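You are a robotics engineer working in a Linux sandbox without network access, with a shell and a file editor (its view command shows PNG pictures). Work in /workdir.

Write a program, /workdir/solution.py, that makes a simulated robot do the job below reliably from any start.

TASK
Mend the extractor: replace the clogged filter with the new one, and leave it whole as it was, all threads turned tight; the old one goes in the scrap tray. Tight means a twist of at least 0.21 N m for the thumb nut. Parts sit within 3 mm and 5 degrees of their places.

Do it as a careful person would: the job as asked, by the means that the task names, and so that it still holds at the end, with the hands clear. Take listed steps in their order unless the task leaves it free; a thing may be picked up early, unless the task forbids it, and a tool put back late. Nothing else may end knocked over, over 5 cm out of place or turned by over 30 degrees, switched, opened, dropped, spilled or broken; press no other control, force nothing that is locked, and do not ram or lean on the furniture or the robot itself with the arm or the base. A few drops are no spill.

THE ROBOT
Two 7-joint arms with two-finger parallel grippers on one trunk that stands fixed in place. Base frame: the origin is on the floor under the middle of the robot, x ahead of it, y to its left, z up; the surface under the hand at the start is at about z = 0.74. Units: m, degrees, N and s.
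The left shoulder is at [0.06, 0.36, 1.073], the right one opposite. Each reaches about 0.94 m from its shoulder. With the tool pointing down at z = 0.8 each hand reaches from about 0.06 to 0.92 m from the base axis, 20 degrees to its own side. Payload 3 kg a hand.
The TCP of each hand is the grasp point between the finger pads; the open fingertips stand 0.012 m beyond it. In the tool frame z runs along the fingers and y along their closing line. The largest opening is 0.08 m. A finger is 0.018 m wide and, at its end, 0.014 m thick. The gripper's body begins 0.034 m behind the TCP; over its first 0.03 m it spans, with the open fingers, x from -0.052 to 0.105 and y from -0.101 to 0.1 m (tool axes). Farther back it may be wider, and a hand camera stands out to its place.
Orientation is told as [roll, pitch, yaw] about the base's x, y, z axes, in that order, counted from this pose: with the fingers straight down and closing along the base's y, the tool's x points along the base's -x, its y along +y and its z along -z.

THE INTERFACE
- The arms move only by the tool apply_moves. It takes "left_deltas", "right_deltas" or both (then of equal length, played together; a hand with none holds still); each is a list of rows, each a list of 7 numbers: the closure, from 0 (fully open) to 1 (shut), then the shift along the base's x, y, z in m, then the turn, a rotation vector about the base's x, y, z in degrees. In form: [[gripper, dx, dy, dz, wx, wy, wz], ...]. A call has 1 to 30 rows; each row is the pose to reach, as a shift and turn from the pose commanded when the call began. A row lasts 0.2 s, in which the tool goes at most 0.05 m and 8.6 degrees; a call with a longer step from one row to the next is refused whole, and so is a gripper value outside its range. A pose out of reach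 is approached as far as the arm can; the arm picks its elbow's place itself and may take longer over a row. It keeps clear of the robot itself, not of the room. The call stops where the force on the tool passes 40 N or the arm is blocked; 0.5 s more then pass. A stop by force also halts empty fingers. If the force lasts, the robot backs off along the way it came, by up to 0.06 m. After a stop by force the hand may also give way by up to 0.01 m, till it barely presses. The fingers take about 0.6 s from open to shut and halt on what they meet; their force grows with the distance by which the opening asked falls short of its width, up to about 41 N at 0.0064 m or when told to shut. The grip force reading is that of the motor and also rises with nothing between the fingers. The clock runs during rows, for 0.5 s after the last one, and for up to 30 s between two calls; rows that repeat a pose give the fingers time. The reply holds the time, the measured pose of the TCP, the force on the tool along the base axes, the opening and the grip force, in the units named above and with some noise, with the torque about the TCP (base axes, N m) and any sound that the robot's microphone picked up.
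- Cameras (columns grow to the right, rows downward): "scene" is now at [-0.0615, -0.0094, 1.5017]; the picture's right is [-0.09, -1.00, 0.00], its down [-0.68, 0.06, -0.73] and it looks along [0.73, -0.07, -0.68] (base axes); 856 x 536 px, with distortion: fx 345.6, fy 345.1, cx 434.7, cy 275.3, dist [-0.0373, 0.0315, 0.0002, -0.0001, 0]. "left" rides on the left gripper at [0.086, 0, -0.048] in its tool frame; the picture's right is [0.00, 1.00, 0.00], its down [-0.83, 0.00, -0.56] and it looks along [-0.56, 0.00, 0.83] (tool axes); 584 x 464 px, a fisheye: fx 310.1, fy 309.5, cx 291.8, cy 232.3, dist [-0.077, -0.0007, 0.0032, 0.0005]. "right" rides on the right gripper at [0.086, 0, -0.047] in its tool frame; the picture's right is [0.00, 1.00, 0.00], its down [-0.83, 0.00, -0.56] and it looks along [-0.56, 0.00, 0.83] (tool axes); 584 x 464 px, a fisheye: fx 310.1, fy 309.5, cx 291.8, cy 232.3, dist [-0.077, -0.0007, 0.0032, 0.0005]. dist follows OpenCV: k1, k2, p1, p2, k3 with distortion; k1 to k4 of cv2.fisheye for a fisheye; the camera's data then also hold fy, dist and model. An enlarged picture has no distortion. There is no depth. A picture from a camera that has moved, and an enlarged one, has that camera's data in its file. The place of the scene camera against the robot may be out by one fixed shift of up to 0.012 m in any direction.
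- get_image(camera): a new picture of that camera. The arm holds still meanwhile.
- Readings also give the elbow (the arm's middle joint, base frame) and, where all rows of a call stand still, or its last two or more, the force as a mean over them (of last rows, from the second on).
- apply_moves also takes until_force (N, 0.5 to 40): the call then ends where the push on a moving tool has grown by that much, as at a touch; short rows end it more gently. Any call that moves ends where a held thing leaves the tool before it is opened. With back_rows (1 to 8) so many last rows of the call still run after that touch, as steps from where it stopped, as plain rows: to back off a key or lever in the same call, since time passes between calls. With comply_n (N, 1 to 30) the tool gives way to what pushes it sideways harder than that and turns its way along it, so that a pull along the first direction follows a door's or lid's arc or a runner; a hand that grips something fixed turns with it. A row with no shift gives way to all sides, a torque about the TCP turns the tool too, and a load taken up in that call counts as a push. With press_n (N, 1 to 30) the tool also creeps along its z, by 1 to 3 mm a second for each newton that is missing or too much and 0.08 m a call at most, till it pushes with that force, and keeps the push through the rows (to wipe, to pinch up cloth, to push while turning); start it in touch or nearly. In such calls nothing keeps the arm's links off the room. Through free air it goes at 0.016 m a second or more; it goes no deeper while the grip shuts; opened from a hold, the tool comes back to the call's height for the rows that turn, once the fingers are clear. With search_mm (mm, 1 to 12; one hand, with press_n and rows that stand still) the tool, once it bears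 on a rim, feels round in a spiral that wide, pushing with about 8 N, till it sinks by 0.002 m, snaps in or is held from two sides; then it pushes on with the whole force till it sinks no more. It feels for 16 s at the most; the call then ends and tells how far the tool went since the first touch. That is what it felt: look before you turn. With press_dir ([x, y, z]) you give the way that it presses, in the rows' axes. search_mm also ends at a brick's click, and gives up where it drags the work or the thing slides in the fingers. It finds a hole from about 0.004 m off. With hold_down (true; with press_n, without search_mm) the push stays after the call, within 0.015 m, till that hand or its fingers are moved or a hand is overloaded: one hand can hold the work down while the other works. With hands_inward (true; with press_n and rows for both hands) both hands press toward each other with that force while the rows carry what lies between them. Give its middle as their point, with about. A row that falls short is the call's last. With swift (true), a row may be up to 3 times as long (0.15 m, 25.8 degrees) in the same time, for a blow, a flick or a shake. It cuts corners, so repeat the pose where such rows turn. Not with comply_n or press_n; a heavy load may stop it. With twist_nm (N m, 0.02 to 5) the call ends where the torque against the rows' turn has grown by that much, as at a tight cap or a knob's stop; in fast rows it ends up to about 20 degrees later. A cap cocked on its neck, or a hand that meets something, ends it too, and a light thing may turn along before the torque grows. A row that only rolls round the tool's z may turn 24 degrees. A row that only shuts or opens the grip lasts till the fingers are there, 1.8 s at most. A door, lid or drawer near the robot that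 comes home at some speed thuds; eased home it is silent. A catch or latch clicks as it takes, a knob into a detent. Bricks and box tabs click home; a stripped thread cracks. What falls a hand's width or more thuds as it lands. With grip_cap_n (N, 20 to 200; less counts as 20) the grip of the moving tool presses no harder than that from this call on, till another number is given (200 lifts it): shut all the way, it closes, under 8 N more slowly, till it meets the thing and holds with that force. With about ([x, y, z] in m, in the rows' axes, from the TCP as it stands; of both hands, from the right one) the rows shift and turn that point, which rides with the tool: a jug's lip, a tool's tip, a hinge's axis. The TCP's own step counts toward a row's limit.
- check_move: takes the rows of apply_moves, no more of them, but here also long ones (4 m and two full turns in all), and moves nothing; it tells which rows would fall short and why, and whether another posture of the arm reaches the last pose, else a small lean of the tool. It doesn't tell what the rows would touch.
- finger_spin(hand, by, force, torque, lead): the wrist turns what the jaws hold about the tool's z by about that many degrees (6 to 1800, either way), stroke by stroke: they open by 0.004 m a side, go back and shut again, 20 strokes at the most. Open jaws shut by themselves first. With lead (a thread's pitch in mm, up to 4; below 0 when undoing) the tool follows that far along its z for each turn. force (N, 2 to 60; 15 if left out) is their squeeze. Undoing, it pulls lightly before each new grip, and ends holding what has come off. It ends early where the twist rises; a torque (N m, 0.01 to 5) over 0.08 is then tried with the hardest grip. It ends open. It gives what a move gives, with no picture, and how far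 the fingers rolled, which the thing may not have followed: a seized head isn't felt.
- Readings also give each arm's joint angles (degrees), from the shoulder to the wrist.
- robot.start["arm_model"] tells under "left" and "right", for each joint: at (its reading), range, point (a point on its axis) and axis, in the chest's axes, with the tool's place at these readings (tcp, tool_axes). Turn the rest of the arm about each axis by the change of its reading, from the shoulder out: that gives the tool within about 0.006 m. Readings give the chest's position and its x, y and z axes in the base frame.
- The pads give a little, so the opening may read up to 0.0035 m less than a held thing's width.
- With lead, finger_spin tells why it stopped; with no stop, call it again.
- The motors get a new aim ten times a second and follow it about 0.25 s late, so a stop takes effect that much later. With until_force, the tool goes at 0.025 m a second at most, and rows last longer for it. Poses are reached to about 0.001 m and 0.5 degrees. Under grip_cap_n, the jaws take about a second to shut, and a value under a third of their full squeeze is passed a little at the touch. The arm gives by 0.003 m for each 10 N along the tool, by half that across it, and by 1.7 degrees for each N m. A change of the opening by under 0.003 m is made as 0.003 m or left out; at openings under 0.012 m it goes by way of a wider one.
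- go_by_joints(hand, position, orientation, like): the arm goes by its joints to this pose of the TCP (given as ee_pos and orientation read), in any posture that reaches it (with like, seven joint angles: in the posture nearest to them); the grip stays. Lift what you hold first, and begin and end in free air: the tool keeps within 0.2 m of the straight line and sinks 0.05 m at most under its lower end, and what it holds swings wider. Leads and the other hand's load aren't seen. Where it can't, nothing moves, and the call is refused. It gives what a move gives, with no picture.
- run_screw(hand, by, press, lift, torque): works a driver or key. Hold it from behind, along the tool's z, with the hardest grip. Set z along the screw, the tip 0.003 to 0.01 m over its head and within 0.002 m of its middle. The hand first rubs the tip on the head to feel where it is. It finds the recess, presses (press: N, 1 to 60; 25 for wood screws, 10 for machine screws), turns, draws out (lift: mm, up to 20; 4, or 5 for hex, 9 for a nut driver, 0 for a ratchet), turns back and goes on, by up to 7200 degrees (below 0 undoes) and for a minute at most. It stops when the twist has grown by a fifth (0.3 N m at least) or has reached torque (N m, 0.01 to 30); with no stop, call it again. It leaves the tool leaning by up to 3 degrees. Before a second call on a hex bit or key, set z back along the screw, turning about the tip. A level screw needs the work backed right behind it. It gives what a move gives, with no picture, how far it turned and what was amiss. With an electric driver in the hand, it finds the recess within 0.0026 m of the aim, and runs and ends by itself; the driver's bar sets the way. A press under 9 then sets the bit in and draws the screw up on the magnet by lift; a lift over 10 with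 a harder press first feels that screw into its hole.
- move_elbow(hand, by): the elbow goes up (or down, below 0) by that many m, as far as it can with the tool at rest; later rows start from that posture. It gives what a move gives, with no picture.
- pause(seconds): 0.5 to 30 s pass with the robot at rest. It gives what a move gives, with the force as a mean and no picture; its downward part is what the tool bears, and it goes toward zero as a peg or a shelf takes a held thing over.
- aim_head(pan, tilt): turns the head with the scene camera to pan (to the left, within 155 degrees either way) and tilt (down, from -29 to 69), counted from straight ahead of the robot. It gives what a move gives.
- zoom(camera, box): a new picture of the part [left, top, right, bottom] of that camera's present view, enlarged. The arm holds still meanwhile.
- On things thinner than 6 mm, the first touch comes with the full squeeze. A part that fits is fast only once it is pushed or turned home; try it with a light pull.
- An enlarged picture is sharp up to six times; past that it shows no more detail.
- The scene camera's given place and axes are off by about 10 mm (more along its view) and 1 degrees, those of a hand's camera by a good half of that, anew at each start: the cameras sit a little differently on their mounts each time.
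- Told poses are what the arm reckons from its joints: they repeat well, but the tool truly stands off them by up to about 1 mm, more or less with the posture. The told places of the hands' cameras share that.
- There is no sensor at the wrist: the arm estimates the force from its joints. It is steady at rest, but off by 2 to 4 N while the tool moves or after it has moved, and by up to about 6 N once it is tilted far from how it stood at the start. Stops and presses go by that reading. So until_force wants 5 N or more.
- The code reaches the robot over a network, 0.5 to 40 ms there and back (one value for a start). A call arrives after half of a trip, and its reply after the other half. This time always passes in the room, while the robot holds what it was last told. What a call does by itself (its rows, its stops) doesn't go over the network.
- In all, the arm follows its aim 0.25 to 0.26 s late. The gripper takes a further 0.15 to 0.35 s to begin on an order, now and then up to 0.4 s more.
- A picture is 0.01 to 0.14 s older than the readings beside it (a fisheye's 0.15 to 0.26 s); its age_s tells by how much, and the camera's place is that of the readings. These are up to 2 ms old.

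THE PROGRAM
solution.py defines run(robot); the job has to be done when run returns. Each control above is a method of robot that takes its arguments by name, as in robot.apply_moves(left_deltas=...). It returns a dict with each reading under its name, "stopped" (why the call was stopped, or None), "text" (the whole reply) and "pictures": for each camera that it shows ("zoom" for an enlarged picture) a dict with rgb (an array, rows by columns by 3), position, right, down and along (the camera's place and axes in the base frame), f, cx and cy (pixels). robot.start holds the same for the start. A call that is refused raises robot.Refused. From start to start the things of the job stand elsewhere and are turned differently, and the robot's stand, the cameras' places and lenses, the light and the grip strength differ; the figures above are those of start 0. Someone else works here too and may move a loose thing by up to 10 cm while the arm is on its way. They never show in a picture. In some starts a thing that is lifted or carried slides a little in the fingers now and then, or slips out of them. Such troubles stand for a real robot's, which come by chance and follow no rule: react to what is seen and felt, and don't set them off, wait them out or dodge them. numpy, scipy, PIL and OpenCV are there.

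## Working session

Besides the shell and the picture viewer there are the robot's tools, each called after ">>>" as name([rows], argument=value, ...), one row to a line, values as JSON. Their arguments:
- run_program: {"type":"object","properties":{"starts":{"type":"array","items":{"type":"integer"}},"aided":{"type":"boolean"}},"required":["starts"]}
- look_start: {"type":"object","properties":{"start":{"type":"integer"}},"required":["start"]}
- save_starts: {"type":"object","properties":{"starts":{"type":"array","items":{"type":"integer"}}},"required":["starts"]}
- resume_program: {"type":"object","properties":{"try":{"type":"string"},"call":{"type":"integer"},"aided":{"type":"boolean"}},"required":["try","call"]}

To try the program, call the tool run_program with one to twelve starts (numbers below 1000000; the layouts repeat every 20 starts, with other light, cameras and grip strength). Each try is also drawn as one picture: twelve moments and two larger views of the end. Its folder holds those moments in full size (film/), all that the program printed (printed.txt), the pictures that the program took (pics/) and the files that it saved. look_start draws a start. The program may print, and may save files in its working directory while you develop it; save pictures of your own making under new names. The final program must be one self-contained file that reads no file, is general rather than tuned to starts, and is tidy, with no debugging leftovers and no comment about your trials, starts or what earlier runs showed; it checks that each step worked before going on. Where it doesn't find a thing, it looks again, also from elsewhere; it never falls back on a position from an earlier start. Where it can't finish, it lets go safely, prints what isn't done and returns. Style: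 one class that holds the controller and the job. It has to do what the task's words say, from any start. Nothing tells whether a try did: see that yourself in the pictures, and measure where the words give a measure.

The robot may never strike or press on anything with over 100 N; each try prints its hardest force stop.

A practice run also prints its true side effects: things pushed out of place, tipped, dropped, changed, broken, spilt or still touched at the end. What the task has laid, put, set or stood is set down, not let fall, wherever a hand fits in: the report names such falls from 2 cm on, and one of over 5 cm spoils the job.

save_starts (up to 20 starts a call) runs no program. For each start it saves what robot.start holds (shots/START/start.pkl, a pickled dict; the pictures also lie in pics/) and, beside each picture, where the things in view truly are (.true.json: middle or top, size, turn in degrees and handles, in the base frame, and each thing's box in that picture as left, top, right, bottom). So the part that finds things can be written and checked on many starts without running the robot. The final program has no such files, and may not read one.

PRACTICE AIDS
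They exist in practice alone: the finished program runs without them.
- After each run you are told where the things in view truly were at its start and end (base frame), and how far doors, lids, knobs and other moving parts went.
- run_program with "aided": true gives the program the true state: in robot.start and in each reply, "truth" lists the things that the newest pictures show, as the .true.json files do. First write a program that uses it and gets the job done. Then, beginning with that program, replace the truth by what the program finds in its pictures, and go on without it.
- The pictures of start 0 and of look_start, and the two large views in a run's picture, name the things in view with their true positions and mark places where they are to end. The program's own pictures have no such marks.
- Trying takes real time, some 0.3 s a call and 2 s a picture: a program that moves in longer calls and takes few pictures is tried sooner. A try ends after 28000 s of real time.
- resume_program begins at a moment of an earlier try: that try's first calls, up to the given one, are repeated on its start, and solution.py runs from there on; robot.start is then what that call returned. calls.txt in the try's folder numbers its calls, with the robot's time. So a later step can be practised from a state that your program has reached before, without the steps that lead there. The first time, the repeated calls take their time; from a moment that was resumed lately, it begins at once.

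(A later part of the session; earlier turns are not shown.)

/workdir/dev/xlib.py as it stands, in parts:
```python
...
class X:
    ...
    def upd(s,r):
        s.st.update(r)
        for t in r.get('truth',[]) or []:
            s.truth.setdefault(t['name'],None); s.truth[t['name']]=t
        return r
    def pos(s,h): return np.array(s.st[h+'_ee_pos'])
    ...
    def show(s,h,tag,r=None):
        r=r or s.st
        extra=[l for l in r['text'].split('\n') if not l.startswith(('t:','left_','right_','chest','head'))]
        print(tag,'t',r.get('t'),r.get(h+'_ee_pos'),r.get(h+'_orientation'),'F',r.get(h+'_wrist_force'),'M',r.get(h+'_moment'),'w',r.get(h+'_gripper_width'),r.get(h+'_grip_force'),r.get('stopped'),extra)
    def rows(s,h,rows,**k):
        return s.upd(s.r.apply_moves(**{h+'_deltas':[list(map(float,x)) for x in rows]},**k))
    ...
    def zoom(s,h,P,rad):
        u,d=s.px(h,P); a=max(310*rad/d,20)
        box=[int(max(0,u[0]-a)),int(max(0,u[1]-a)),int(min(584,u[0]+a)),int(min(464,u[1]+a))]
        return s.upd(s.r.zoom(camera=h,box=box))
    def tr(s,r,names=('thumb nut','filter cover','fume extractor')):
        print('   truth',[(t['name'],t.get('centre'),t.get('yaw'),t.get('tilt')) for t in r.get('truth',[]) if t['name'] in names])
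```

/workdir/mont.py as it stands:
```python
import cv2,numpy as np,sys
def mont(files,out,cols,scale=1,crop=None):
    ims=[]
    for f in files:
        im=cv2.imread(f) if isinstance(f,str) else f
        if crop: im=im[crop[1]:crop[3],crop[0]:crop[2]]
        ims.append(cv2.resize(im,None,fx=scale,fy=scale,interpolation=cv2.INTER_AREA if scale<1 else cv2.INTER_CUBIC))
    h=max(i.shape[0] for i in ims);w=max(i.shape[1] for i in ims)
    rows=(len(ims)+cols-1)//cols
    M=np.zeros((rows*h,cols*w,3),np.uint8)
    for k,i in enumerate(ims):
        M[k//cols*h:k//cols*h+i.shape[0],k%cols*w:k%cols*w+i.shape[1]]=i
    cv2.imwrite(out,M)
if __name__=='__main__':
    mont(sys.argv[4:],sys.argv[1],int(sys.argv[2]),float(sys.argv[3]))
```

View /workdir/pics/m1.png

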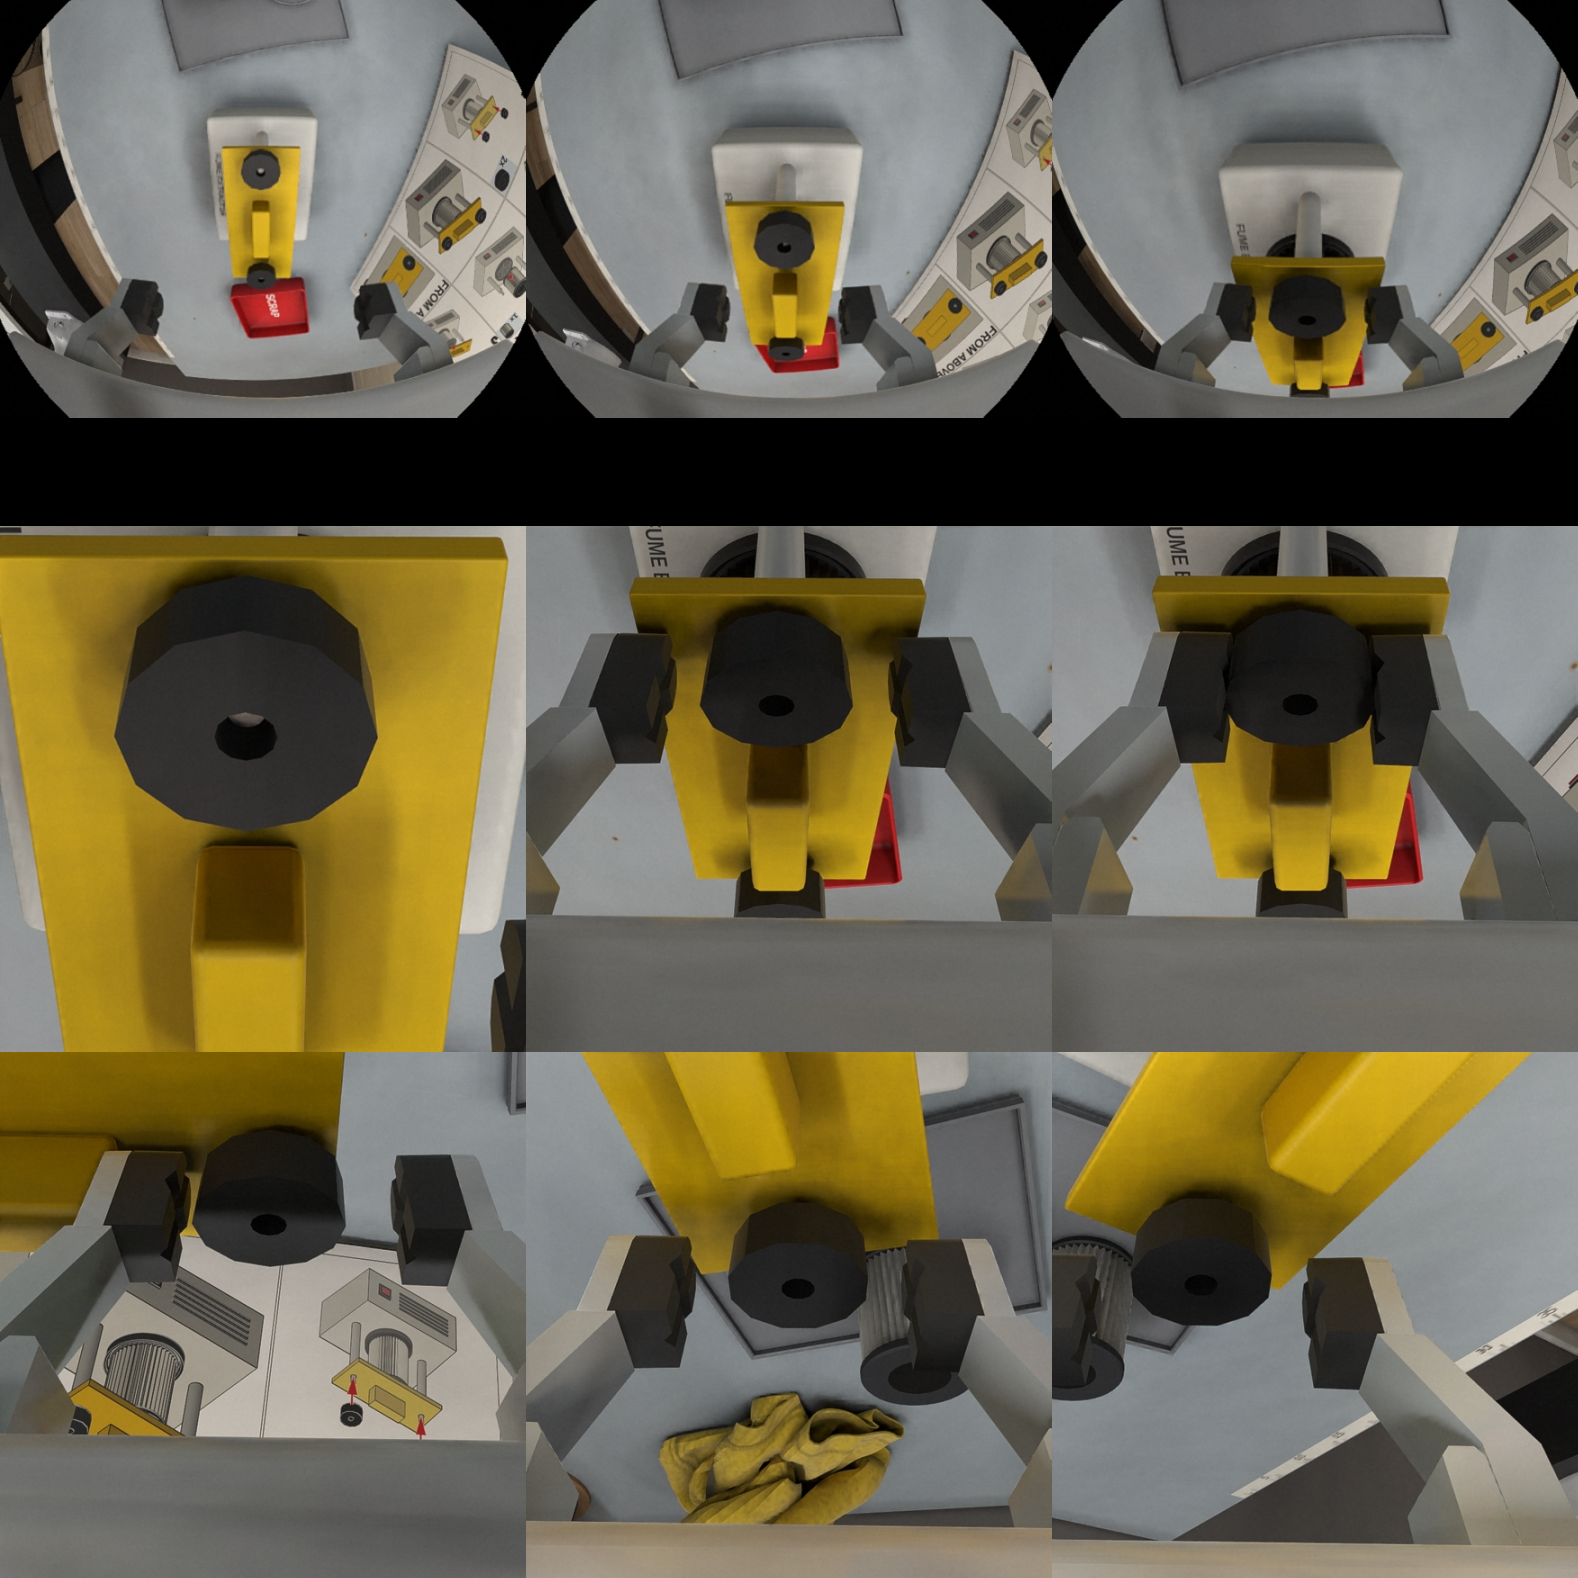

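View /workdir/runs/003_start3/film.png

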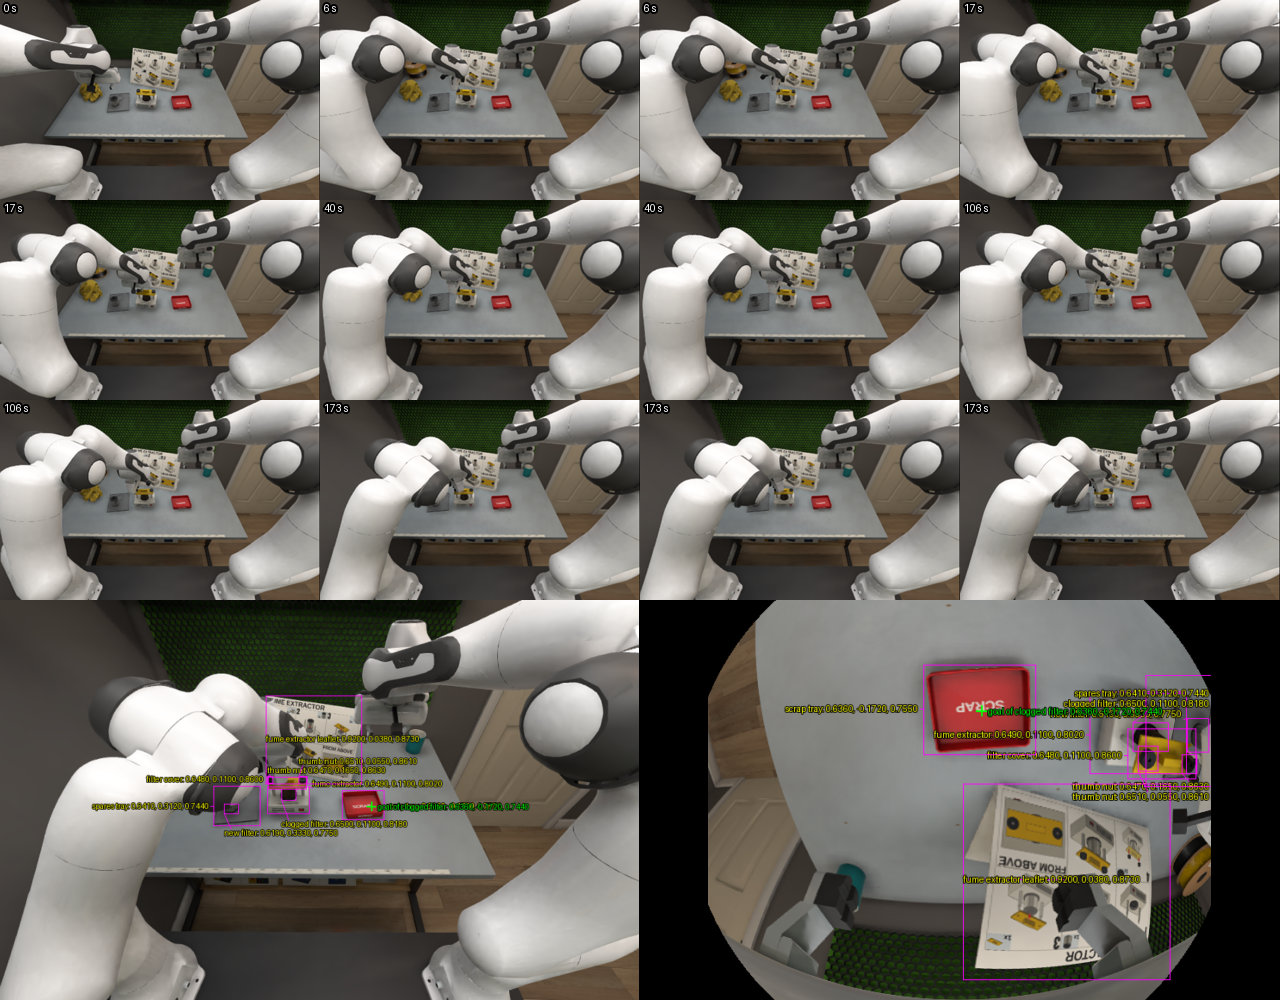

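```bash
cd /workdir; cat > dev/e2.py <<'E'
def run(robot):
    x=X(robot); h='left'
    n=x.pos(h)
    go=1-0.036/0.08
    def roll(g,a,b,z=0,k=4): return [[g,0,0,z,0,0,a+(b-a)*i/k] for i in range(1,k+1)]
    t0=time.time()
    r=x.rows(h,[[go,0,0,0,0,0,0]]+roll(go,0,-45,k=2)+[[go,0,0,0,0,0,-45]]); x.show(h,'back')
    for i in range(40):
        r=x.rows(h,[[1,0,0,0,0,0,0]]); 
        if i<3: x.show(h,'shut')
        if i==0:
            for k in range(5):
                r=x.rows(h,roll(1,0,2,k=1)); x.show(h,'break'); x.tr(r)
            r=x.rows(h,roll(1,0,80))
        else:
            r=x.rows(h,roll(1,0,90))
        x.show(h,f'turn {i}'); x.tr(r)
        if i>=7 and i%2:
            r=x.rows(h,[[1,0,0,0.002,0,0,0]]*3); x.show(h,'pull'); x.tr(r)
            f=r['left_mean force'][2]
            if f>-1.5:
                r=x.rows(h,[[1,0,0,0.002,0,0,0]]*3); x.show(h,'pull2'); x.tr(r)
                if r['left_mean force'][2]>-2: break
                r=x.rows(h,[[1,0,0,-0.002,0,0,0]])
            r=x.rows(h,[[1,0,0,-0.002,0,0,0]])
        r=x.rows(h,[[go,0,0,0,0,0,0]]+roll(go,0,-90)+[[go,0,0,0.00025,0,0,-90]]); 
        if i<3: x.show(h,'back')
    print(time.time()-t0)
    x.tr(x.zoom(h,n,0.035))
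    r=x.rows(h,[[1,0,0,0.004*k,0,0,0] for k in range(1,6)]); x.show(h,'lift'); x.tr(r)
    x.tr(x.zoom(h,n,0.035))
    x.tr(x.zoom(h,n-[0,0,0.01],0.012))
    print(time.time()-t0)
E
cat dev/xlib.py dev/e2.py > solution.py; sed -i "s/'chest','head'/'chest','head','left joints','right joints'/" dev/xlib.py solution.py
```

```text
(no output)
```

>>> resume_program(try="003_start3", call=11, aided=true)

```text
start 3: the program ran to its end; ended at 195 s after 135 calls; force stops 0; side effects: fx nut0 is still touched; picture: runs/004_start3/film.png
truly, at the start (base frame, m): fume extractor middle [0.639, 0.093, 0.802], turned -95.0 degrees; new filter middle [0.619, 0.333, 0.775], turned 31.0 degrees; filter cover middle [0.639, 0.093, 0.86], turned -95.0 degrees; thumb nut middle [0.643, 0.148, 0.861], turned -95.0 degrees; thumb nut middle [0.635, 0.038, 0.861], turned -95.0 degrees; clogged filter middle [0.639, 0.093, 0.818], turned -95.0 degrees; scrap tray inside top [0.636, -0.172, 0.744], turned -84.0 degrees; scrap tray middle [0.636, -0.172, 0.755], turned -84.0 degrees; spares tray middle [0.641, 0.312, 0.744], turned -82.0 degrees
truly, at the end (base frame, m): fume extractor middle [0.669, 0.099, 0.802], turned -64.0 degrees; new filter middle [0.619, 0.333, 0.775], turned 31.0 degrees; filter cover middle [0.669, 0.098, 0.86], turned -64.0 degrees; thumb nut middle [0.646, 0.145, 0.891], turned -61.0 degrees; thumb nut middle [0.693, 0.049, 0.861], turned -62.0 degrees; clogged filter middle [0.669, 0.099, 0.818], turned -69.0 degrees; scrap tray inside top [0.636, -0.172, 0.744], turned -84.0 degrees; spares tray middle [0.641, 0.312, 0.744], turned -82.0 degrees; fume extractor leaflet middle [0.92, 0.038, 0.873], turned -106.0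 degrees; scrap tray middle [0.636, -0.172, 0.755], turned -84.0 degrees; yellow t-shirt middle [0.749, 0.567, 0.772], its own corners (two of the hem, then the upper outer ends) [[0.744, 0.646, 0.741], [0.753, 0.574, 0.741], [0.651, 0.518, 0.741], [0.826, 0.622, 0.741]], the middle of its top edge [0.727, 0.483, 0.745], 20% lying open
', [0.669, 0.098, 0.802], -66.0, 0), ('filter cover', [0.668, 0.097, 0.86], -65.0, 0), ('thumb nut', [0.646, 0.147, 0.869], 114.0, 1), ('thumb nut', [0.691, 0.048, 0.861], -63.0, 0)]
turn 30 t 186.7 [0.6447, 0.1484, 0.8746] [0.4, -0.4, -49.6] F [3.5, 0.7, 1.0] M [-0.03, -0.04, -0.02] w 0.0262 46.7 None []
   truth [('fume extractor', [0.669, 0.099, 0.802], -65.0, 0), ('filter cover', [0.668, 0.098, 0.86], -64.0, 0), ('thumb nut', [0.645, 0.148, 0.867], -155.0, 1), ('thumb nut', [0.692, 0.049, 0.861], -62.0, 0)]
turn 31 t 191.1 [0.6429, 0.1504, 0.8751] [0.2, 0.1, -49.7] F [-3.6, 5.9, 2.2] M [0.0, -0.03, 0.12] w 0.0265 46.6 None []
   truth [('fume extractor', [0.669, 0.099, 0.802], -64.0, 0), ('filter cover', [0.669, 0.098, 0.86], -64.0, 0), ('thumb nut', [0.645, 0.148, 0.867], -61.0, 2), ('thumb nut', [0.693, 0.049, 0.861], -62.0, 0)]
pull t 192.2 [0.6429, 0.1505, 0.8756] [0.2, 0.2, -49.8] F [-2.7, 4.4, -1.1] M [-0.03, -0.09, 0.07] w 0.0265 47.3 None []
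   truth [('fume extractor', [0.669, 0.099, 0.802], -64.0, 0), ('filter cover', [0.669, 0.098, 0.86], -64.0, 0), ('thumb nut', [0.645, 0.148, 0.868], -61.0, 2), ('thumb nut', [0.693, 0.049, 0.861], -62.0, 0)]
pull2 t 193.3 [0.6432, 0.1502, 0.8777] [0.2, 0.2, -49.8] F [-1.6, 3.1, 0.4] M [0.0, -0.03, 0.08] w 0.0265 47.1 None []
   truth [('fume extractor', [0.669, 0.099, 0.802], -64.0, 0), ('filter cover', [0.669, 0.098, 0.86], -64.0, 0), ('thumb nut', [0.646, 0.147, 0.87], -61.0, 2), ('thumb nut', [0.693, 0.049, 0.861], -62.0, 0)]
296.7424170970917
   truth [('fume extractor', [0.669, 0.099, 0.802], -64.0, 0), ('filter cover', [0.669, 0.098, 0.86], -64.0, 0), ('thumb nut', [0.646, 0.147, 0.87], -61.0, 2), ('thumb nut', [0.693, 0.049, 0.861], -62.0, 0)]
lift t 194.8 [0.6436, 0.1481, 0.8986] [0.3, -0.1, -49.5] F [-0.2, -0.2, -0.7] M [-0.11, -0.07, -0.01] w 0.0265 47.0 None []
   truth [('fume extractor', [0.669, 0.099, 0.802], -64.0, 0), ('filter cover', [0.669, 0.098, 0.86], -64.0, 0), ('thumb nut', [0.646, 0.145, 0.891], -61.0, 2), ('thumb nut', [0.693, 0.049, 0.861], -62.0, 0)]
   truth [('fume extractor', [0.669, 0.099, 0.802], -64.0, 0), ('filter cover', [0.669, 0.098, 0.86], -64.0, 0), ('thumb nut', [0.646, 0.145, 0.891], -61.0, 2), ('thumb nut', [0.693, 0.049, 0.861], -62.0, 0)]
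   truth [('fume extractor', [0.669, 0.099, 0.802], -64.0, 0), ('filter cover', [0.669, 0.098, 0.86], -64.0, 0), ('thumb nut', [0.646, 0.145, 0.891], -61.0, 2), ('thumb nut', [0.693, 0.049, 0.861], -62.0, 0)]
303.15276741981506
```

```bash
cd /workdir; d=$(ls -d runs/* | tail -1); cat $d/printed.txt | sed "s/'fume extractor'/E/;s/'filter cover'/C/;s/'thumb nut'/N/g;s/, /,/g"; ls $d/pics
```

```text
back t 11.0 [0.6438,0.1485,0.8684] [0.4,0.1,-139.6] F [1.1,-0.7,0.9] M [-0.06,0.07,-0.01] w 0.0359 0.0 None []
shut t 12.1 [0.6438,0.1487,0.8684] [0.3,0.1,-139.6] F [-0.7,0.3,2.6] M [-0.06,0.08,-0.02] w 0.0262 47.2 None []
break t 12.8 [0.6437,0.1487,0.8684] [0.3,0.1,-137.6] F [0.7,1.0,0.9] M [-0.02,0.18,-0.06] w 0.0262 47.1 None []
   truth [(E,[0.639,0.093,0.802],-95.0,0),(C,[0.639,0.093,0.86],-95.0,0),(N,[0.643,0.148,0.861],-93.0,0),(N,[0.635,0.038,0.861],-95.0,0)]
break t 13.6 [0.6437,0.1488,0.8684] [0.3,0.1,-135.6] F [-1.9,2.3,1.0] M [-0.05,-0.19,-0.06] w 0.0262 47.4 None []
   truth [(E,[0.639,0.093,0.802],-95.0,0),(C,[0.639,0.093,0.86],-95.0,0),(N,[0.643,0.148,0.861],-91.0,0),(N,[0.635,0.038,0.861],-95.0,0)]
break t 14.3 [0.6437,0.1488,0.8684] [0.3,0.1,-133.9] F [-1.3,4.4,1.4] M [-0.12,-0.06,-0.11] w 0.0262 47.1 None []
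   truth [(E,[0.639,0.093,0.802],-95.0,0),(C,[0.639,0.093,0.86],-95.0,0),(N,[0.643,0.148,0.861],-89.0,0),(N,[0.635,0.038,0.861],-95.0,0)]
break t 15.0 [0.6437,0.1488,0.8685] [0.3,0.1,-131.9] F [2.0,4.0,0.5] M [-0.17,0.15,-0.07] w 0.0262 46.5 None []
   truth [(E,[0.639,0.093,0.802],-95.0,0),(C,[0.639,0.093,0.86],-95.0,0),(N,[0.643,0.148,0.861],-87.0,0),(N,[0.635,0.038,0.861],-95.0,0)]
break t 15.7 [0.6437,0.1488,0.8685] [0.3,0.1,-129.7] F [0.6,3.1,-0.5] M [-0.14,0.1,-0.03] w 0.0262 46.8 None []
   truth [(E,[0.639,0.093,0.802],-95.0,0),(C,[0.639,0.093,0.86],-95.0,0),(N,[0.643,0.148,0.861],-85.0,0),(N,[0.635,0.038,0.861],-95.0,0)]
turn 0 t 17.0 [0.6435,0.149,0.8687] [0.3,0.2,-49.6] F [-2.3,3.0,2.7] M [0.12,0.34,0.04] w 0.0262 47.1 None []
   truth [(E,[0.639,0.093,0.802],-95.0,0),(C,[0.64,0.093,0.86],-95.0,0),(N,[0.644,0.148,0.861],-5.0,0),(N,[0.635,0.039,0.861],-95.0,0)]
back t 19.6 [0.6435,0.1484,0.8688] [0.5,0.0,-139.8] F [0.8,0.6,0.4] M [-0.17,0.14,-0.03] w 0.0363 0.0 None []
shut t 20.7 [0.6436,0.1483,0.8688] [0.5,0.0,-139.8] F [1.1,0.0,0.7] M [-0.16,0.11,-0.04] w 0.0262 46.8 None []
turn 1 t 22.1 [0.6443,0.1481,0.869] [0.4,-0.1,-49.5] F [0.9,-1.0,-0.3] M [0.11,0.16,0.06] w 0.0262 47.1 None []
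   truth [(E,[0.639,0.094,0.802],-95.0,0),(C,[0.639,0.094,0.86],-95.0,0),(N,[0.644,0.148,0.861],86.0,0),(N,[0.635,0.039,0.861],-95.0,0)]
back t 24.1 [0.6437,0.1482,0.8692] [0.2,0.0,-139.6] F [0.2,0.0,0.0] M [-0.11,0.11,-0.12] w 0.0363 0.0 None []
shut t 25.0 [0.6437,0.148,0.8692] [0.2,0.0,-139.6] F [0.7,-0.8,0.1] M [-0.01,0.13,-0.11] w 0.0262 46.5 None []
turn 2 t 26.3 [0.6444,0.1481,0.8693] [0.1,0.0,-49.6] F [1.6,1.0,0.6] M [-0.28,0.25,0.04] w 0.0262 46.5 None []
   truth [(E,[0.639,0.094,0.802],-95.0,0),(C,[0.639,0.094,0.86],-95.0,0),(N,[0.644,0.148,0.862],176.0,0),(N,[0.635,0.039,0.861],-95.0,0)]
back t 28.4 [0.644,0.1483,0.869] [0.4,-0.1,-140.0] F [0.7,0.2,-1.1] M [-0.19,0.12,-0.03] w 0.0363 0.0 None []
turn 3 t 30.9 [0.644,0.1485,0.8694] [0.5,-0.1,-49.6] F [0.3,0.3,0.7] M [-0.1,0.03,0.01] w 0.0262 46.9 None []
   truth [(E,[0.639,0.094,0.802],-95.0,0),(C,[0.639,0.094,0.86],-95.0,0),(N,[0.644,0.148,0.862],-94.0,0),(N,[0.635,0.039,0.861],-95.0,0)]
turn 4 t 35.3 [0.644,0.1484,0.8697] [0.1,0.0,-49.8] F [1.0,0.0,0.1] M [-0.06,0.16,-0.08] w 0.0262 46.9 None []
   truth [(E,[0.639,0.094,0.802],-95.0,0),(C,[0.639,0.094,0.86],-95.0,0),(N,[0.644,0.148,0.862],-4.0,0),(N,[0.635,0.039,0.861],-95.0,0)]
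turn 5 t 40.0 [0.6439,0.1486,0.8692] [0.1,0.0,-49.8] F [0.8,0.2,0.2] M [-0.16,0.03,0.03] w 0.0265 47.1 None []
   truth [(E,[0.64,0.094,0.802],-95.0,0),(C,[0.64,0.094,0.86],-95.0,0),(N,[0.644,0.149,0.862],86.0,0),(N,[0.635,0.039,0.861],-95.0,0)]
turn 6 t 44.4 [0.6443,0.1483,0.87] [0.2,0.0,-49.6] F [0.7,0.9,0.2] M [-0.18,0.1,0.07] w 0.0262 47.0 None []
   truth [(E,[0.64,0.094,0.802],-95.0,0),(C,[0.64,0.094,0.86],-95.0,0),(N,[0.644,0.149,0.863],176.0,0),(N,[0.635,0.039,0.861],-95.0,0)]
turn 7 t 48.7 [0.6442,0.1481,0.8703] [0.2,0.0,-49.5] F [2.0,0.1,0.2] M [-0.23,0.35,0.0] w 0.0262 46.6 None []
   truth [(E,[0.64,0.094,0.802],-95.0,0),(C,[0.64,0.094,0.86],-95.0,0),(N,[0.644,0.149,0.863],-94.0,0),(N,[0.635,0.039,0.861],-95.0,0)]
pull t 49.9 [0.6438,0.1483,0.8703] [0.2,0.0,-49.7] F [1.0,0.1,-4.5] M [-0.28,0.27,-0.01] w 0.0262 47.3 None []
   truth [(E,[0.639,0.094,0.802],-95.0,0),(C,[0.639,0.094,0.86],-95.0,0),(N,[0.644,0.149,0.863],-94.0,0),(N,[0.635,0.039,0.861],-95.0,0)]
turn 8 t 54.7 [0.6439,0.1489,0.8699] [0.1,0.0,-49.6] F [1.1,2.9,0.1] M [-0.03,0.21,0.0] w 0.0265 46.9 None []
   truth [(E,[0.639,0.094,0.802],-95.0,0),(C,[0.639,0.094,0.86],-95.0,0),(N,[0.644,0.149,0.863],-4.0,0),(N,[0.635,0.039,0.861],-95.0,0)]
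turn 9 t 59.3 [0.6439,0.1492,0.8707] [0.1,0.1,-49.5] F [1.4,3.9,0.3] M [-0.08,0.14,0.01] w 0.0262 46.6 None []
   truth [(E,[0.639,0.094,0.802],-95.0,0),(C,[0.639,0.094,0.86],-95.0,0),(N,[0.644,0.149,0.863],86.0,0),(N,[0.635,0.04,0.861],-95.0,0)]
pull t 60.4 [0.6439,0.1492,0.8707] [0.1,0.1,-49.5] F [1.4,3.3,-1.3] M [-0.1,0.1,0.0] w 0.0262 47.3 None []
   truth [(E,[0.639,0.094,0.802],-95.0,0),(C,[0.639,0.094,0.86],-95.0,0),(N,[0.644,0.149,0.863],86.0,0),(N,[0.635,0.04,0.861],-95.0,0)]
pull2 t 61.5 [0.6436,0.1483,0.8715] [0.2,0.2,-49.5] F [1.0,0.8,-5.2] M [0.01,0.07,0.01] w 0.0262 47.1 None []
   truth [(E,[0.639,0.094,0.803],-95.0,0),(C,[0.639,0.094,0.86],-95.0,0),(N,[0.644,0.148,0.864],86.0,0),(N,[0.635,0.039,0.861],-95.0,0)]
turn 10 t 68.0 [0.6446,0.1489,0.8701] [0.3,-0.1,-49.5] F [3.0,1.6,0.0] M [-0.04,-0.03,-0.02] w 0.0265 46.7 None []
   truth [(E,[0.64,0.095,0.802],-95.0,0),(C,[0.64,0.095,0.86],-95.0,0),(N,[0.644,0.15,0.864],176.0,0),(N,[0.635,0.04,0.861],-95.0,0)]
turn 11 t 72.7 [0.6448,0.1493,0.8708] [0.2,-0.3,-49.6] F [3.9,2.9,0.0] M [-0.04,0.05,-0.01] w 0.0265 47.2 None []
   truth [(E,[0.64,0.095,0.802],-95.0,0),(C,[0.64,0.095,0.86],-95.0,0),(N,[0.644,0.15,0.864],-94.0,0),(N,[0.636,0.04,0.861],-95.0,0)]
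pull t 73.9 [0.6439,0.1492,0.8709] [0.3,-0.2,-49.6] F [3.4,2.3,-2.6] M [0.02,0.07,-0.02] w 0.0265 47.2 None []
   truth [(E,[0.64,0.095,0.802],-94.0,0),(C,[0.639,0.095,0.86],-94.0,0),(N,[0.644,0.15,0.864],-94.0,0),(N,[0.635,0.04,0.861],-94.0,0)]
turn 12 t 79.6 [0.6447,0.1494,0.8706] [0.1,0.0,-49.7] F [3.1,2.4,-1.3] M [-0.11,0.17,0.05] w 0.0265 47.1 None []
   truth [(E,[0.64,0.096,0.802],-94.0,0),(C,[0.64,0.096,0.86],-94.0,0),(N,[0.644,0.15,0.864],-4.0,0),(N,[0.636,0.041,0.861],-94.0,0)]
turn 13 t 83.9 [0.645,0.15,0.8716] [0.6,0.0,-49.3] F [2.8,3.4,-0.2] M [-0.01,0.13,-0.02] w 0.0265 47.3 None []
   truth [(E,[0.64,0.096,0.802],-94.0,0),(C,[0.64,0.096,0.86],-94.0,0),(N,[0.644,0.151,0.864],86.0,0),(N,[0.636,0.041,0.861],-94.0,0)]
pull t 85.1 [0.6448,0.15,0.8717] [0.6,0.0,-49.3] F [2.5,3.8,-2.1] M [0.02,0.1,-0.02] w 0.0265 47.2 None []
   truth [(E,[0.64,0.096,0.802],-94.0,0),(C,[0.64,0.096,0.86],-94.0,0),(N,[0.644,0.151,0.864],86.0,0),(N,[0.636,0.041,0.861],-94.0,0)]
turn 14 t 90.9 [0.6447,0.1504,0.8711] [0.1,0.0,-49.4] F [2.6,4.5,0.0] M [-0.13,0.1,-0.09] w 0.0265 47.3 None []
   truth [(E,[0.64,0.097,0.802],-94.0,0),(C,[0.64,0.097,0.86],-94.0,0),(N,[0.644,0.152,0.865],176.0,0),(N,[0.636,0.042,0.861],-94.0,0)]
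turn 15 t 95.9 [0.6453,0.1504,0.8712] [0.2,-0.1,-49.6] F [3.0,4.9,-0.4] M [-0.11,0.18,0.21] w 0.0265 47.3 None []
   truth [(E,[0.64,0.098,0.802],-94.0,0),(C,[0.64,0.098,0.86],-94.0,0),(N,[0.643,0.152,0.865],-94.0,0),(N,[0.636,0.043,0.861],-94.0,0)]
pull t 97.0 [0.6445,0.1505,0.8712] [0.2,0.0,-49.7] F [2.4,3.3,-3.6] M [-0.07,0.1,0.23] w 0.0265 46.7 None []
   truth [(E,[0.64,0.098,0.802],-93.0,0),(C,[0.64,0.098,0.86],-93.0,0),(N,[0.643,0.152,0.865],-94.0,0),(N,[0.636,0.043,0.861],-93.0,0)]
turn 16 t 102.7 [0.6451,0.1509,0.8714] [0.3,0.0,-49.4] F [1.8,5.5,0.8] M [-0.09,0.16,0.01] w 0.0265 46.5 None []
   truth [(E,[0.64,0.098,0.802],-93.0,0),(C,[0.64,0.098,0.86],-93.0,0),(N,[0.643,0.153,0.865],-4.0,0),(N,[0.637,0.043,0.861],-93.0,0)]
turn 17 t 107.5 [0.6447,0.1503,0.8715] [0.1,-0.2,-49.7] F [1.9,4.7,0.4] M [-0.02,0.07,-0.09] w 0.0265 46.9 None []
   truth [(E,[0.64,0.098,0.802],-93.0,0),(C,[0.64,0.098,0.86],-93.0,0),(N,[0.642,0.153,0.865],86.0,0),(N,[0.637,0.043,0.861],-93.0,0)]
pull t 108.6 [0.6443,0.1498,0.872] [0.1,0.0,-49.6] F [0.8,3.8,-2.8] M [0.0,0.12,-0.11] w 0.0265 46.9 None []
   truth [(E,[0.64,0.098,0.802],-93.0,0),(C,[0.64,0.097,0.86],-93.0,0),(N,[0.642,0.152,0.866],86.0,0),(N,[0.637,0.043,0.861],-92.0,0)]
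turn 18 t 113.9 [0.6452,0.1504,0.872] [0.3,-0.1,-49.5] F [1.7,5.7,0.4] M [0.0,0.07,-0.05] w 0.0267 47.5 None []
   truth [(E,[0.64,0.098,0.802],-93.0,0),(C,[0.64,0.098,0.86],-93.0,0),(N,[0.643,0.153,0.866],170.0,0),(N,[0.638,0.043,0.861],-93.0,0)]
turn 19 t 118.7 [0.6448,0.1515,0.8722] [0.1,-0.1,-49.4] F [1.6,5.3,0.4] M [-0.03,0.25,-0.01] w 0.0265 47.0 None []
   truth [(E,[0.64,0.1,0.802],-92.0,0),(C,[0.64,0.1,0.86],-92.0,0),(N,[0.642,0.155,0.866],-94.0,0),(N,[0.639,0.045,0.861],-92.0,0)]
pull t 119.8 [0.6447,0.151,0.8728] [0.2,0.1,-49.5] F [4.1,3.5,-3.2] M [0.08,0.27,0.0] w 0.0265 46.8 None []
   truth [(E,[0.64,0.099,0.803],-92.0,0),(C,[0.64,0.099,0.86],-92.0,0),(N,[0.642,0.154,0.866],-94.0,0),(N,[0.639,0.044,0.861],-92.0,0)]
turn 20 t 125.3 [0.6454,0.1512,0.8725] [0.1,-0.1,-49.5] F [2.8,4.7,-0.7] M [-0.1,0.14,0.0] w 0.0271 46.8 None []
   truth [(E,[0.64,0.1,0.802],-92.0,0),(C,[0.64,0.1,0.86],-92.0,0),(N,[0.642,0.155,0.866],-21.0,0),(N,[0.639,0.045,0.861],-92.0,0)]
turn 21 t 130.2 [0.6447,0.1513,0.8729] [0.3,0.0,-50.0] F [2.5,7.5,1.3] M [0.08,0.26,0.05] w 0.0265 46.7 None []
   truth [(E,[0.64,0.101,0.802],-91.0,0),(C,[0.64,0.101,0.86],-91.0,0),(N,[0.641,0.156,0.867],55.0,0),(N,[0.639,0.046,0.861],-91.0,0)]
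pull t 131.3 [0.6446,0.1508,0.8733] [0.4,0.0,-49.9] F [3.7,4.6,-1.9] M [0.15,0.24,0.05] w 0.0265 47.1 None []
   truth [(E,[0.64,0.101,0.803],-91.0,0),(C,[0.64,0.1,0.86],-91.0,0),(N,[0.641,0.155,0.867],55.0,0),(N,[0.639,0.045,0.861],-91.0,0)]
turn 22 t 136.8 [0.6446,0.152,0.8731] [0.3,0.1,-50.1] F [2.3,7.6,1.3] M [-0.11,0.07,0.1] w 0.0265 47.3 None []
   truth [(E,[0.64,0.103,0.803],-91.0,0),(C,[0.64,0.102,0.86],-91.0,0),(N,[0.64,0.157,0.867],115.0,0),(N,[0.639,0.047,0.861],-91.0,0)]
turn 23 t 142.2 [0.645,0.1523,0.8733] [0.2,0.0,-50.1] F [1.5,6.9,1.6] M [0.07,0.05,-0.01] w 0.0265 46.9 None []
   truth [(E,[0.639,0.105,0.802],-90.0,0),(C,[0.638,0.105,0.86],-89.0,0),(N,[0.639,0.16,0.867],153.0,0),(N,[0.639,0.05,0.861],-89.0,0)]
pull t 143.4 [0.6449,0.1517,0.8738] [0.4,0.1,-50.2] F [2.1,5.2,-1.6] M [0.13,-0.02,0.0] w 0.0265 47.0 None []
   truth [(E,[0.639,0.104,0.803],-90.0,0),(C,[0.638,0.104,0.86],-89.0,0),(N,[0.639,0.159,0.867],153.0,0),(N,[0.639,0.049,0.861],-89.0,0)]
turn 24 t 149.3 [0.6444,0.1516,0.8731] [0.2,0.2,-50.0] F [-2.0,7.6,3.1] M [-0.13,0.07,-0.02] w 0.0262 47.2 None []
   truth [(E,[0.638,0.105,0.803],-90.0,0),(C,[0.638,0.104,0.86],-90.0,0),(N,[0.638,0.159,0.867],-162.0,0),(N,[0.638,0.049,0.861],-89.0,0)]
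turn 25 t 154.1 [0.6424,0.1495,0.8735] [0.3,0.0,-50.8] F [-2.7,3.4,1.2] M [-0.02,0.24,-0.42] w 0.0241 46.8 None []
   truth [(E,[0.635,0.105,0.802],-88.0,0),(C,[0.636,0.105,0.86],-89.0,0),(N,[0.634,0.16,0.867],-142.0,0),(N,[0.637,0.05,0.861],-88.0,0)]
pull t 155.2 [0.6422,0.1494,0.8735] [0.2,0.1,-50.6] F [-1.5,1.6,-2.6] M [0.07,0.16,-0.35] w 0.0241 46.8 None []
   truth [(E,[0.635,0.105,0.802],-88.0,0),(C,[0.636,0.105,0.86],-89.0,0),(N,[0.633,0.16,0.867],-142.0,0),(N,[0.637,0.05,0.861],-88.0,0)]
turn 26 t 161.3 [0.6428,0.1482,0.8748] [0.2,-0.2,-50.0] F [3.4,-3.2,-5.7] M [-0.09,0.23,-0.2] w 0.0 33.4 None []
   truth [(E,[0.664,0.122,0.802],-62.0,0),(C,[0.665,0.123,0.861],-63.0,1),(N,[0.639,0.171,0.867],-146.0,0),(N,[0.69,0.074,0.861],-61.0,0)]
turn 27 t 166.3 [0.643,0.1508,0.874] [0.4,0.0,-49.4] F [-4.6,6.1,0.7] M [-0.21,0.09,0.17] w 0.0262 46.6 None []
   truth [(E,[0.668,0.096,0.802],-67.0,0),(C,[0.667,0.095,0.86],-67.0,0),(N,[0.647,0.146,0.867],-62.0,0),(N,[0.689,0.045,0.861],-65.0,0)]
pull t 167.4 [0.6431,0.1504,0.8745] [0.4,0.1,-49.4] F [-3.0,5.4,-1.9] M [-0.18,0.11,0.18] w 0.0262 47.2 None []
   truth [(E,[0.668,0.096,0.802],-67.0,0),(C,[0.668,0.095,0.86],-67.0,0),(N,[0.647,0.146,0.867],-62.0,1),(N,[0.689,0.045,0.861],-65.0,0)]
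turn 28 t 173.1 [0.6453,0.148,0.8742] [0.5,-0.1,-49.9] F [3.3,-0.1,0.8] M [-0.21,0.06,0.06] w 0.0267 46.9 None []
   truth [(E,[0.668,0.098,0.802],-66.0,0),(C,[0.668,0.098,0.86],-65.0,0),(N,[0.645,0.148,0.867],19.0,1),(N,[0.691,0.048,0.861],-63.0,0)]
turn 29 t 177.8 [0.6431,0.1509,0.8749] [0.4,-0.2,-50.0] F [-3.9,7.1,3.7] M [0.08,0.16,-0.01] w 0.0265 46.7 None []
   truth [(E,[0.669,0.098,0.802],-65.0,0),(C,[0.668,0.097,0.86],-65.0,0),(N,[0.646,0.147,0.867],113.0,1),(N,[0.691,0.048,0.861],-63.0,0)]
pull t 178.9 [0.6433,0.1507,0.8751] [0.2,0.1,-49.8] F [-3.3,3.4,-1.0] M [0.15,0.13,-0.03] w 0.0265 46.9 None []
   truth [(E,[0.669,0.098,0.802],-65.0,0),(C,[0.668,0.097,0.86],-65.0,0),(N,[0.646,0.147,0.867],114.0,1),(N,[0.691,0.048,0.861],-63.0,0)]
pull2 t 180.0 [0.6431,0.1507,0.8766] [0.2,0.2,-49.8] F [-1.9,3.2,-2.3] M [0.08,0.18,-0.03] w 0.0265 46.8 None []
   truth [(E,[0.669,0.098,0.802],-66.0,0),(C,[0.668,0.097,0.86],-65.0,0),(N,[0.646,0.147,0.869],114.0,1),(N,[0.691,0.048,0.861],-63.0,0)]
turn 30 t 186.7 [0.6447,0.1484,0.8746] [0.4,-0.4,-49.6] F [3.5,0.7,1.0] M [-0.03,-0.04,-0.02] w 0.0262 46.7 None []
   truth [(E,[0.669,0.099,0.802],-65.0,0),(C,[0.668,0.098,0.86],-64.0,0),(N,[0.645,0.148,0.867],-155.0,1),(N,[0.692,0.049,0.861],-62.0,0)]
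turn 31 t 191.1 [0.6429,0.1504,0.8751] [0.2,0.1,-49.7] F [-3.6,5.9,2.2] M [0.0,-0.03,0.12] w 0.0265 46.6 None []
   truth [(E,[0.669,0.099,0.802],-64.0,0),(C,[0.669,0.098,0.86],-64.0,0),(N,[0.645,0.148,0.867],-61.0,2),(N,[0.693,0.049,0.861],-62.0,0)]
pull t 192.2 [0.6429,0.1505,0.8756] [0.2,0.2,-49.8] F [-2.7,4.4,-1.1] M [-0.03,-0.09,0.07] w 0.0265 47.3 None []
   truth [(E,[0.669,0.099,0.802],-64.0,0),(C,[0.669,0.098,0.86],-64.0,0),(N,[0.645,0.148,0.868],-61.0,2),(N,[0.693,0.049,0.861],-62.0,0)]
pull2 t 193.3 [0.6432,0.1502,0.8777] [0.2,0.2,-49.8] F [-1.6,3.1,0.4] M [0.0,-0.03,0.08] w 0.0265 47.1 None []
   truth [(E,[0.669,0.099,0.802],-64.0,0),(C,[0.669,0.098,0.86],-64.0,0),(N,[0.646,0.147,0.87],-61.0,2),(N,[0.693,0.049,0.861],-62.0,0)]
296.7424170970917
   truth [(E,[0.669,0.099,0.802],-64.0,0),(C,[0.669,0.098,0.86],-64.0,0),(N,[0.646,0.147,0.87],-61.0,2),(N,[0.693,0.049,0.861],-62.0,0)]
lift t 194.8 [0.6436,0.1481,0.8986] [0.3,-0.1,-49.5] F [-0.2,-0.2,-0.7] M [-0.11,-0.07,-0.01] w 0.0265 47.0 None []
   truth [(E,[0.669,0.099,0.802],-64.0,0),(C,[0.669,0.098,0.86],-64.0,0),(N,[0.646,0.145,0.891],-61.0,2),(N,[0.693,0.049,0.861],-62.0,0)]
   truth [(E,[0.669,0.099,0.802],-64.0,0),(C,[0.669,0.098,0.86],-64.0,0),(N,[0.646,0.145,0.891],-61.0,2),(N,[0.693,0.049,0.861],-62.0,0)]
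   truth [(E,[0.669,0.099,0.802],-64.0,0),(C,[0.669,0.098,0.86],-64.0,0),(N,[0.646,0.145,0.891],-61.0,2),(N,[0.693,0.049,0.861],-62.0,0)]
303.15276741981506
172_zoom.json
172_zoom.png
174_zoom.json
174_zoom.png
175_zoom.json
175_zoom.png
```

```bash
cd /workdir; d=runs/004_start3/pics; python3 mont.py pics/m1.png 3 0.9 $d/172_zoom.png $d/174_zoom.png $d/175_zoom.png
cat > dev/e3.py <<'E'
def run(robot):
    x=X(robot); h='left'
    def log(tag,r):
        T=[t for t in r['truth'] if t['name'] in('thumb nut','fume extractor')]
        ex=[l for l in r['text'].split('\n') if not l.startswith(('t:','left','right','chest','head'))]
        print(tag,r['t'],r[h+'_orientation'][2],r[h+'_wrist_force'],r[h+'_moment'][2],[t['yaw'] for t in T],r['stopped'],ex)
    go=1-0.036/0.08
    def roll(g,a,b,z=0,k=4): return [[g,0,0,z,0,0,a+(b-a)*i/k] for i in range(1,k+1)]
    r=x.rows(h,[[go,0,0,0,0,0,0]]+roll(go,0,15,k=1)+[[go,0.0003,0,0,0,0,15],[1,0.0003,0,0,0,0,15]]); log('grip',r)
    r=x.rows(h,roll(1,0,30,k=2)); log('undo',r)
    for i in range(3): log('rest',x.upd(robot.pause(seconds=0.5)))
    r=x.rows(h,roll(1,0,-18,k=2)); log('do',r)
    for i in range(22):
        r=x.rows(h,roll(1,0,-2,k=1)); log('do',r)
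    r=x.rows(h,[[1,0,0,-0.004,0,0,0]]); log('press',r)
    for i in range(12):
        r=x.rows(h,roll(1,0,-2,k=1)); log('do',r)
    r=x.rows(h,[[1,0,0,0.004,0,0,0]]); log('unpress',r)
    r=x.rows(h,[[go,0,0,0,0,0,0]]); log('open',r)
    r=x.rows(h,[[1,0,0,0,0,0,0]]); log('shut',r)
    for i in range(10):
        r=x.rows(h,roll(1,0,2,k=1)); log('undo',r)
E
cat dev/xlib.py dev/e3.py > solution.py
```

```text
(no output)
```

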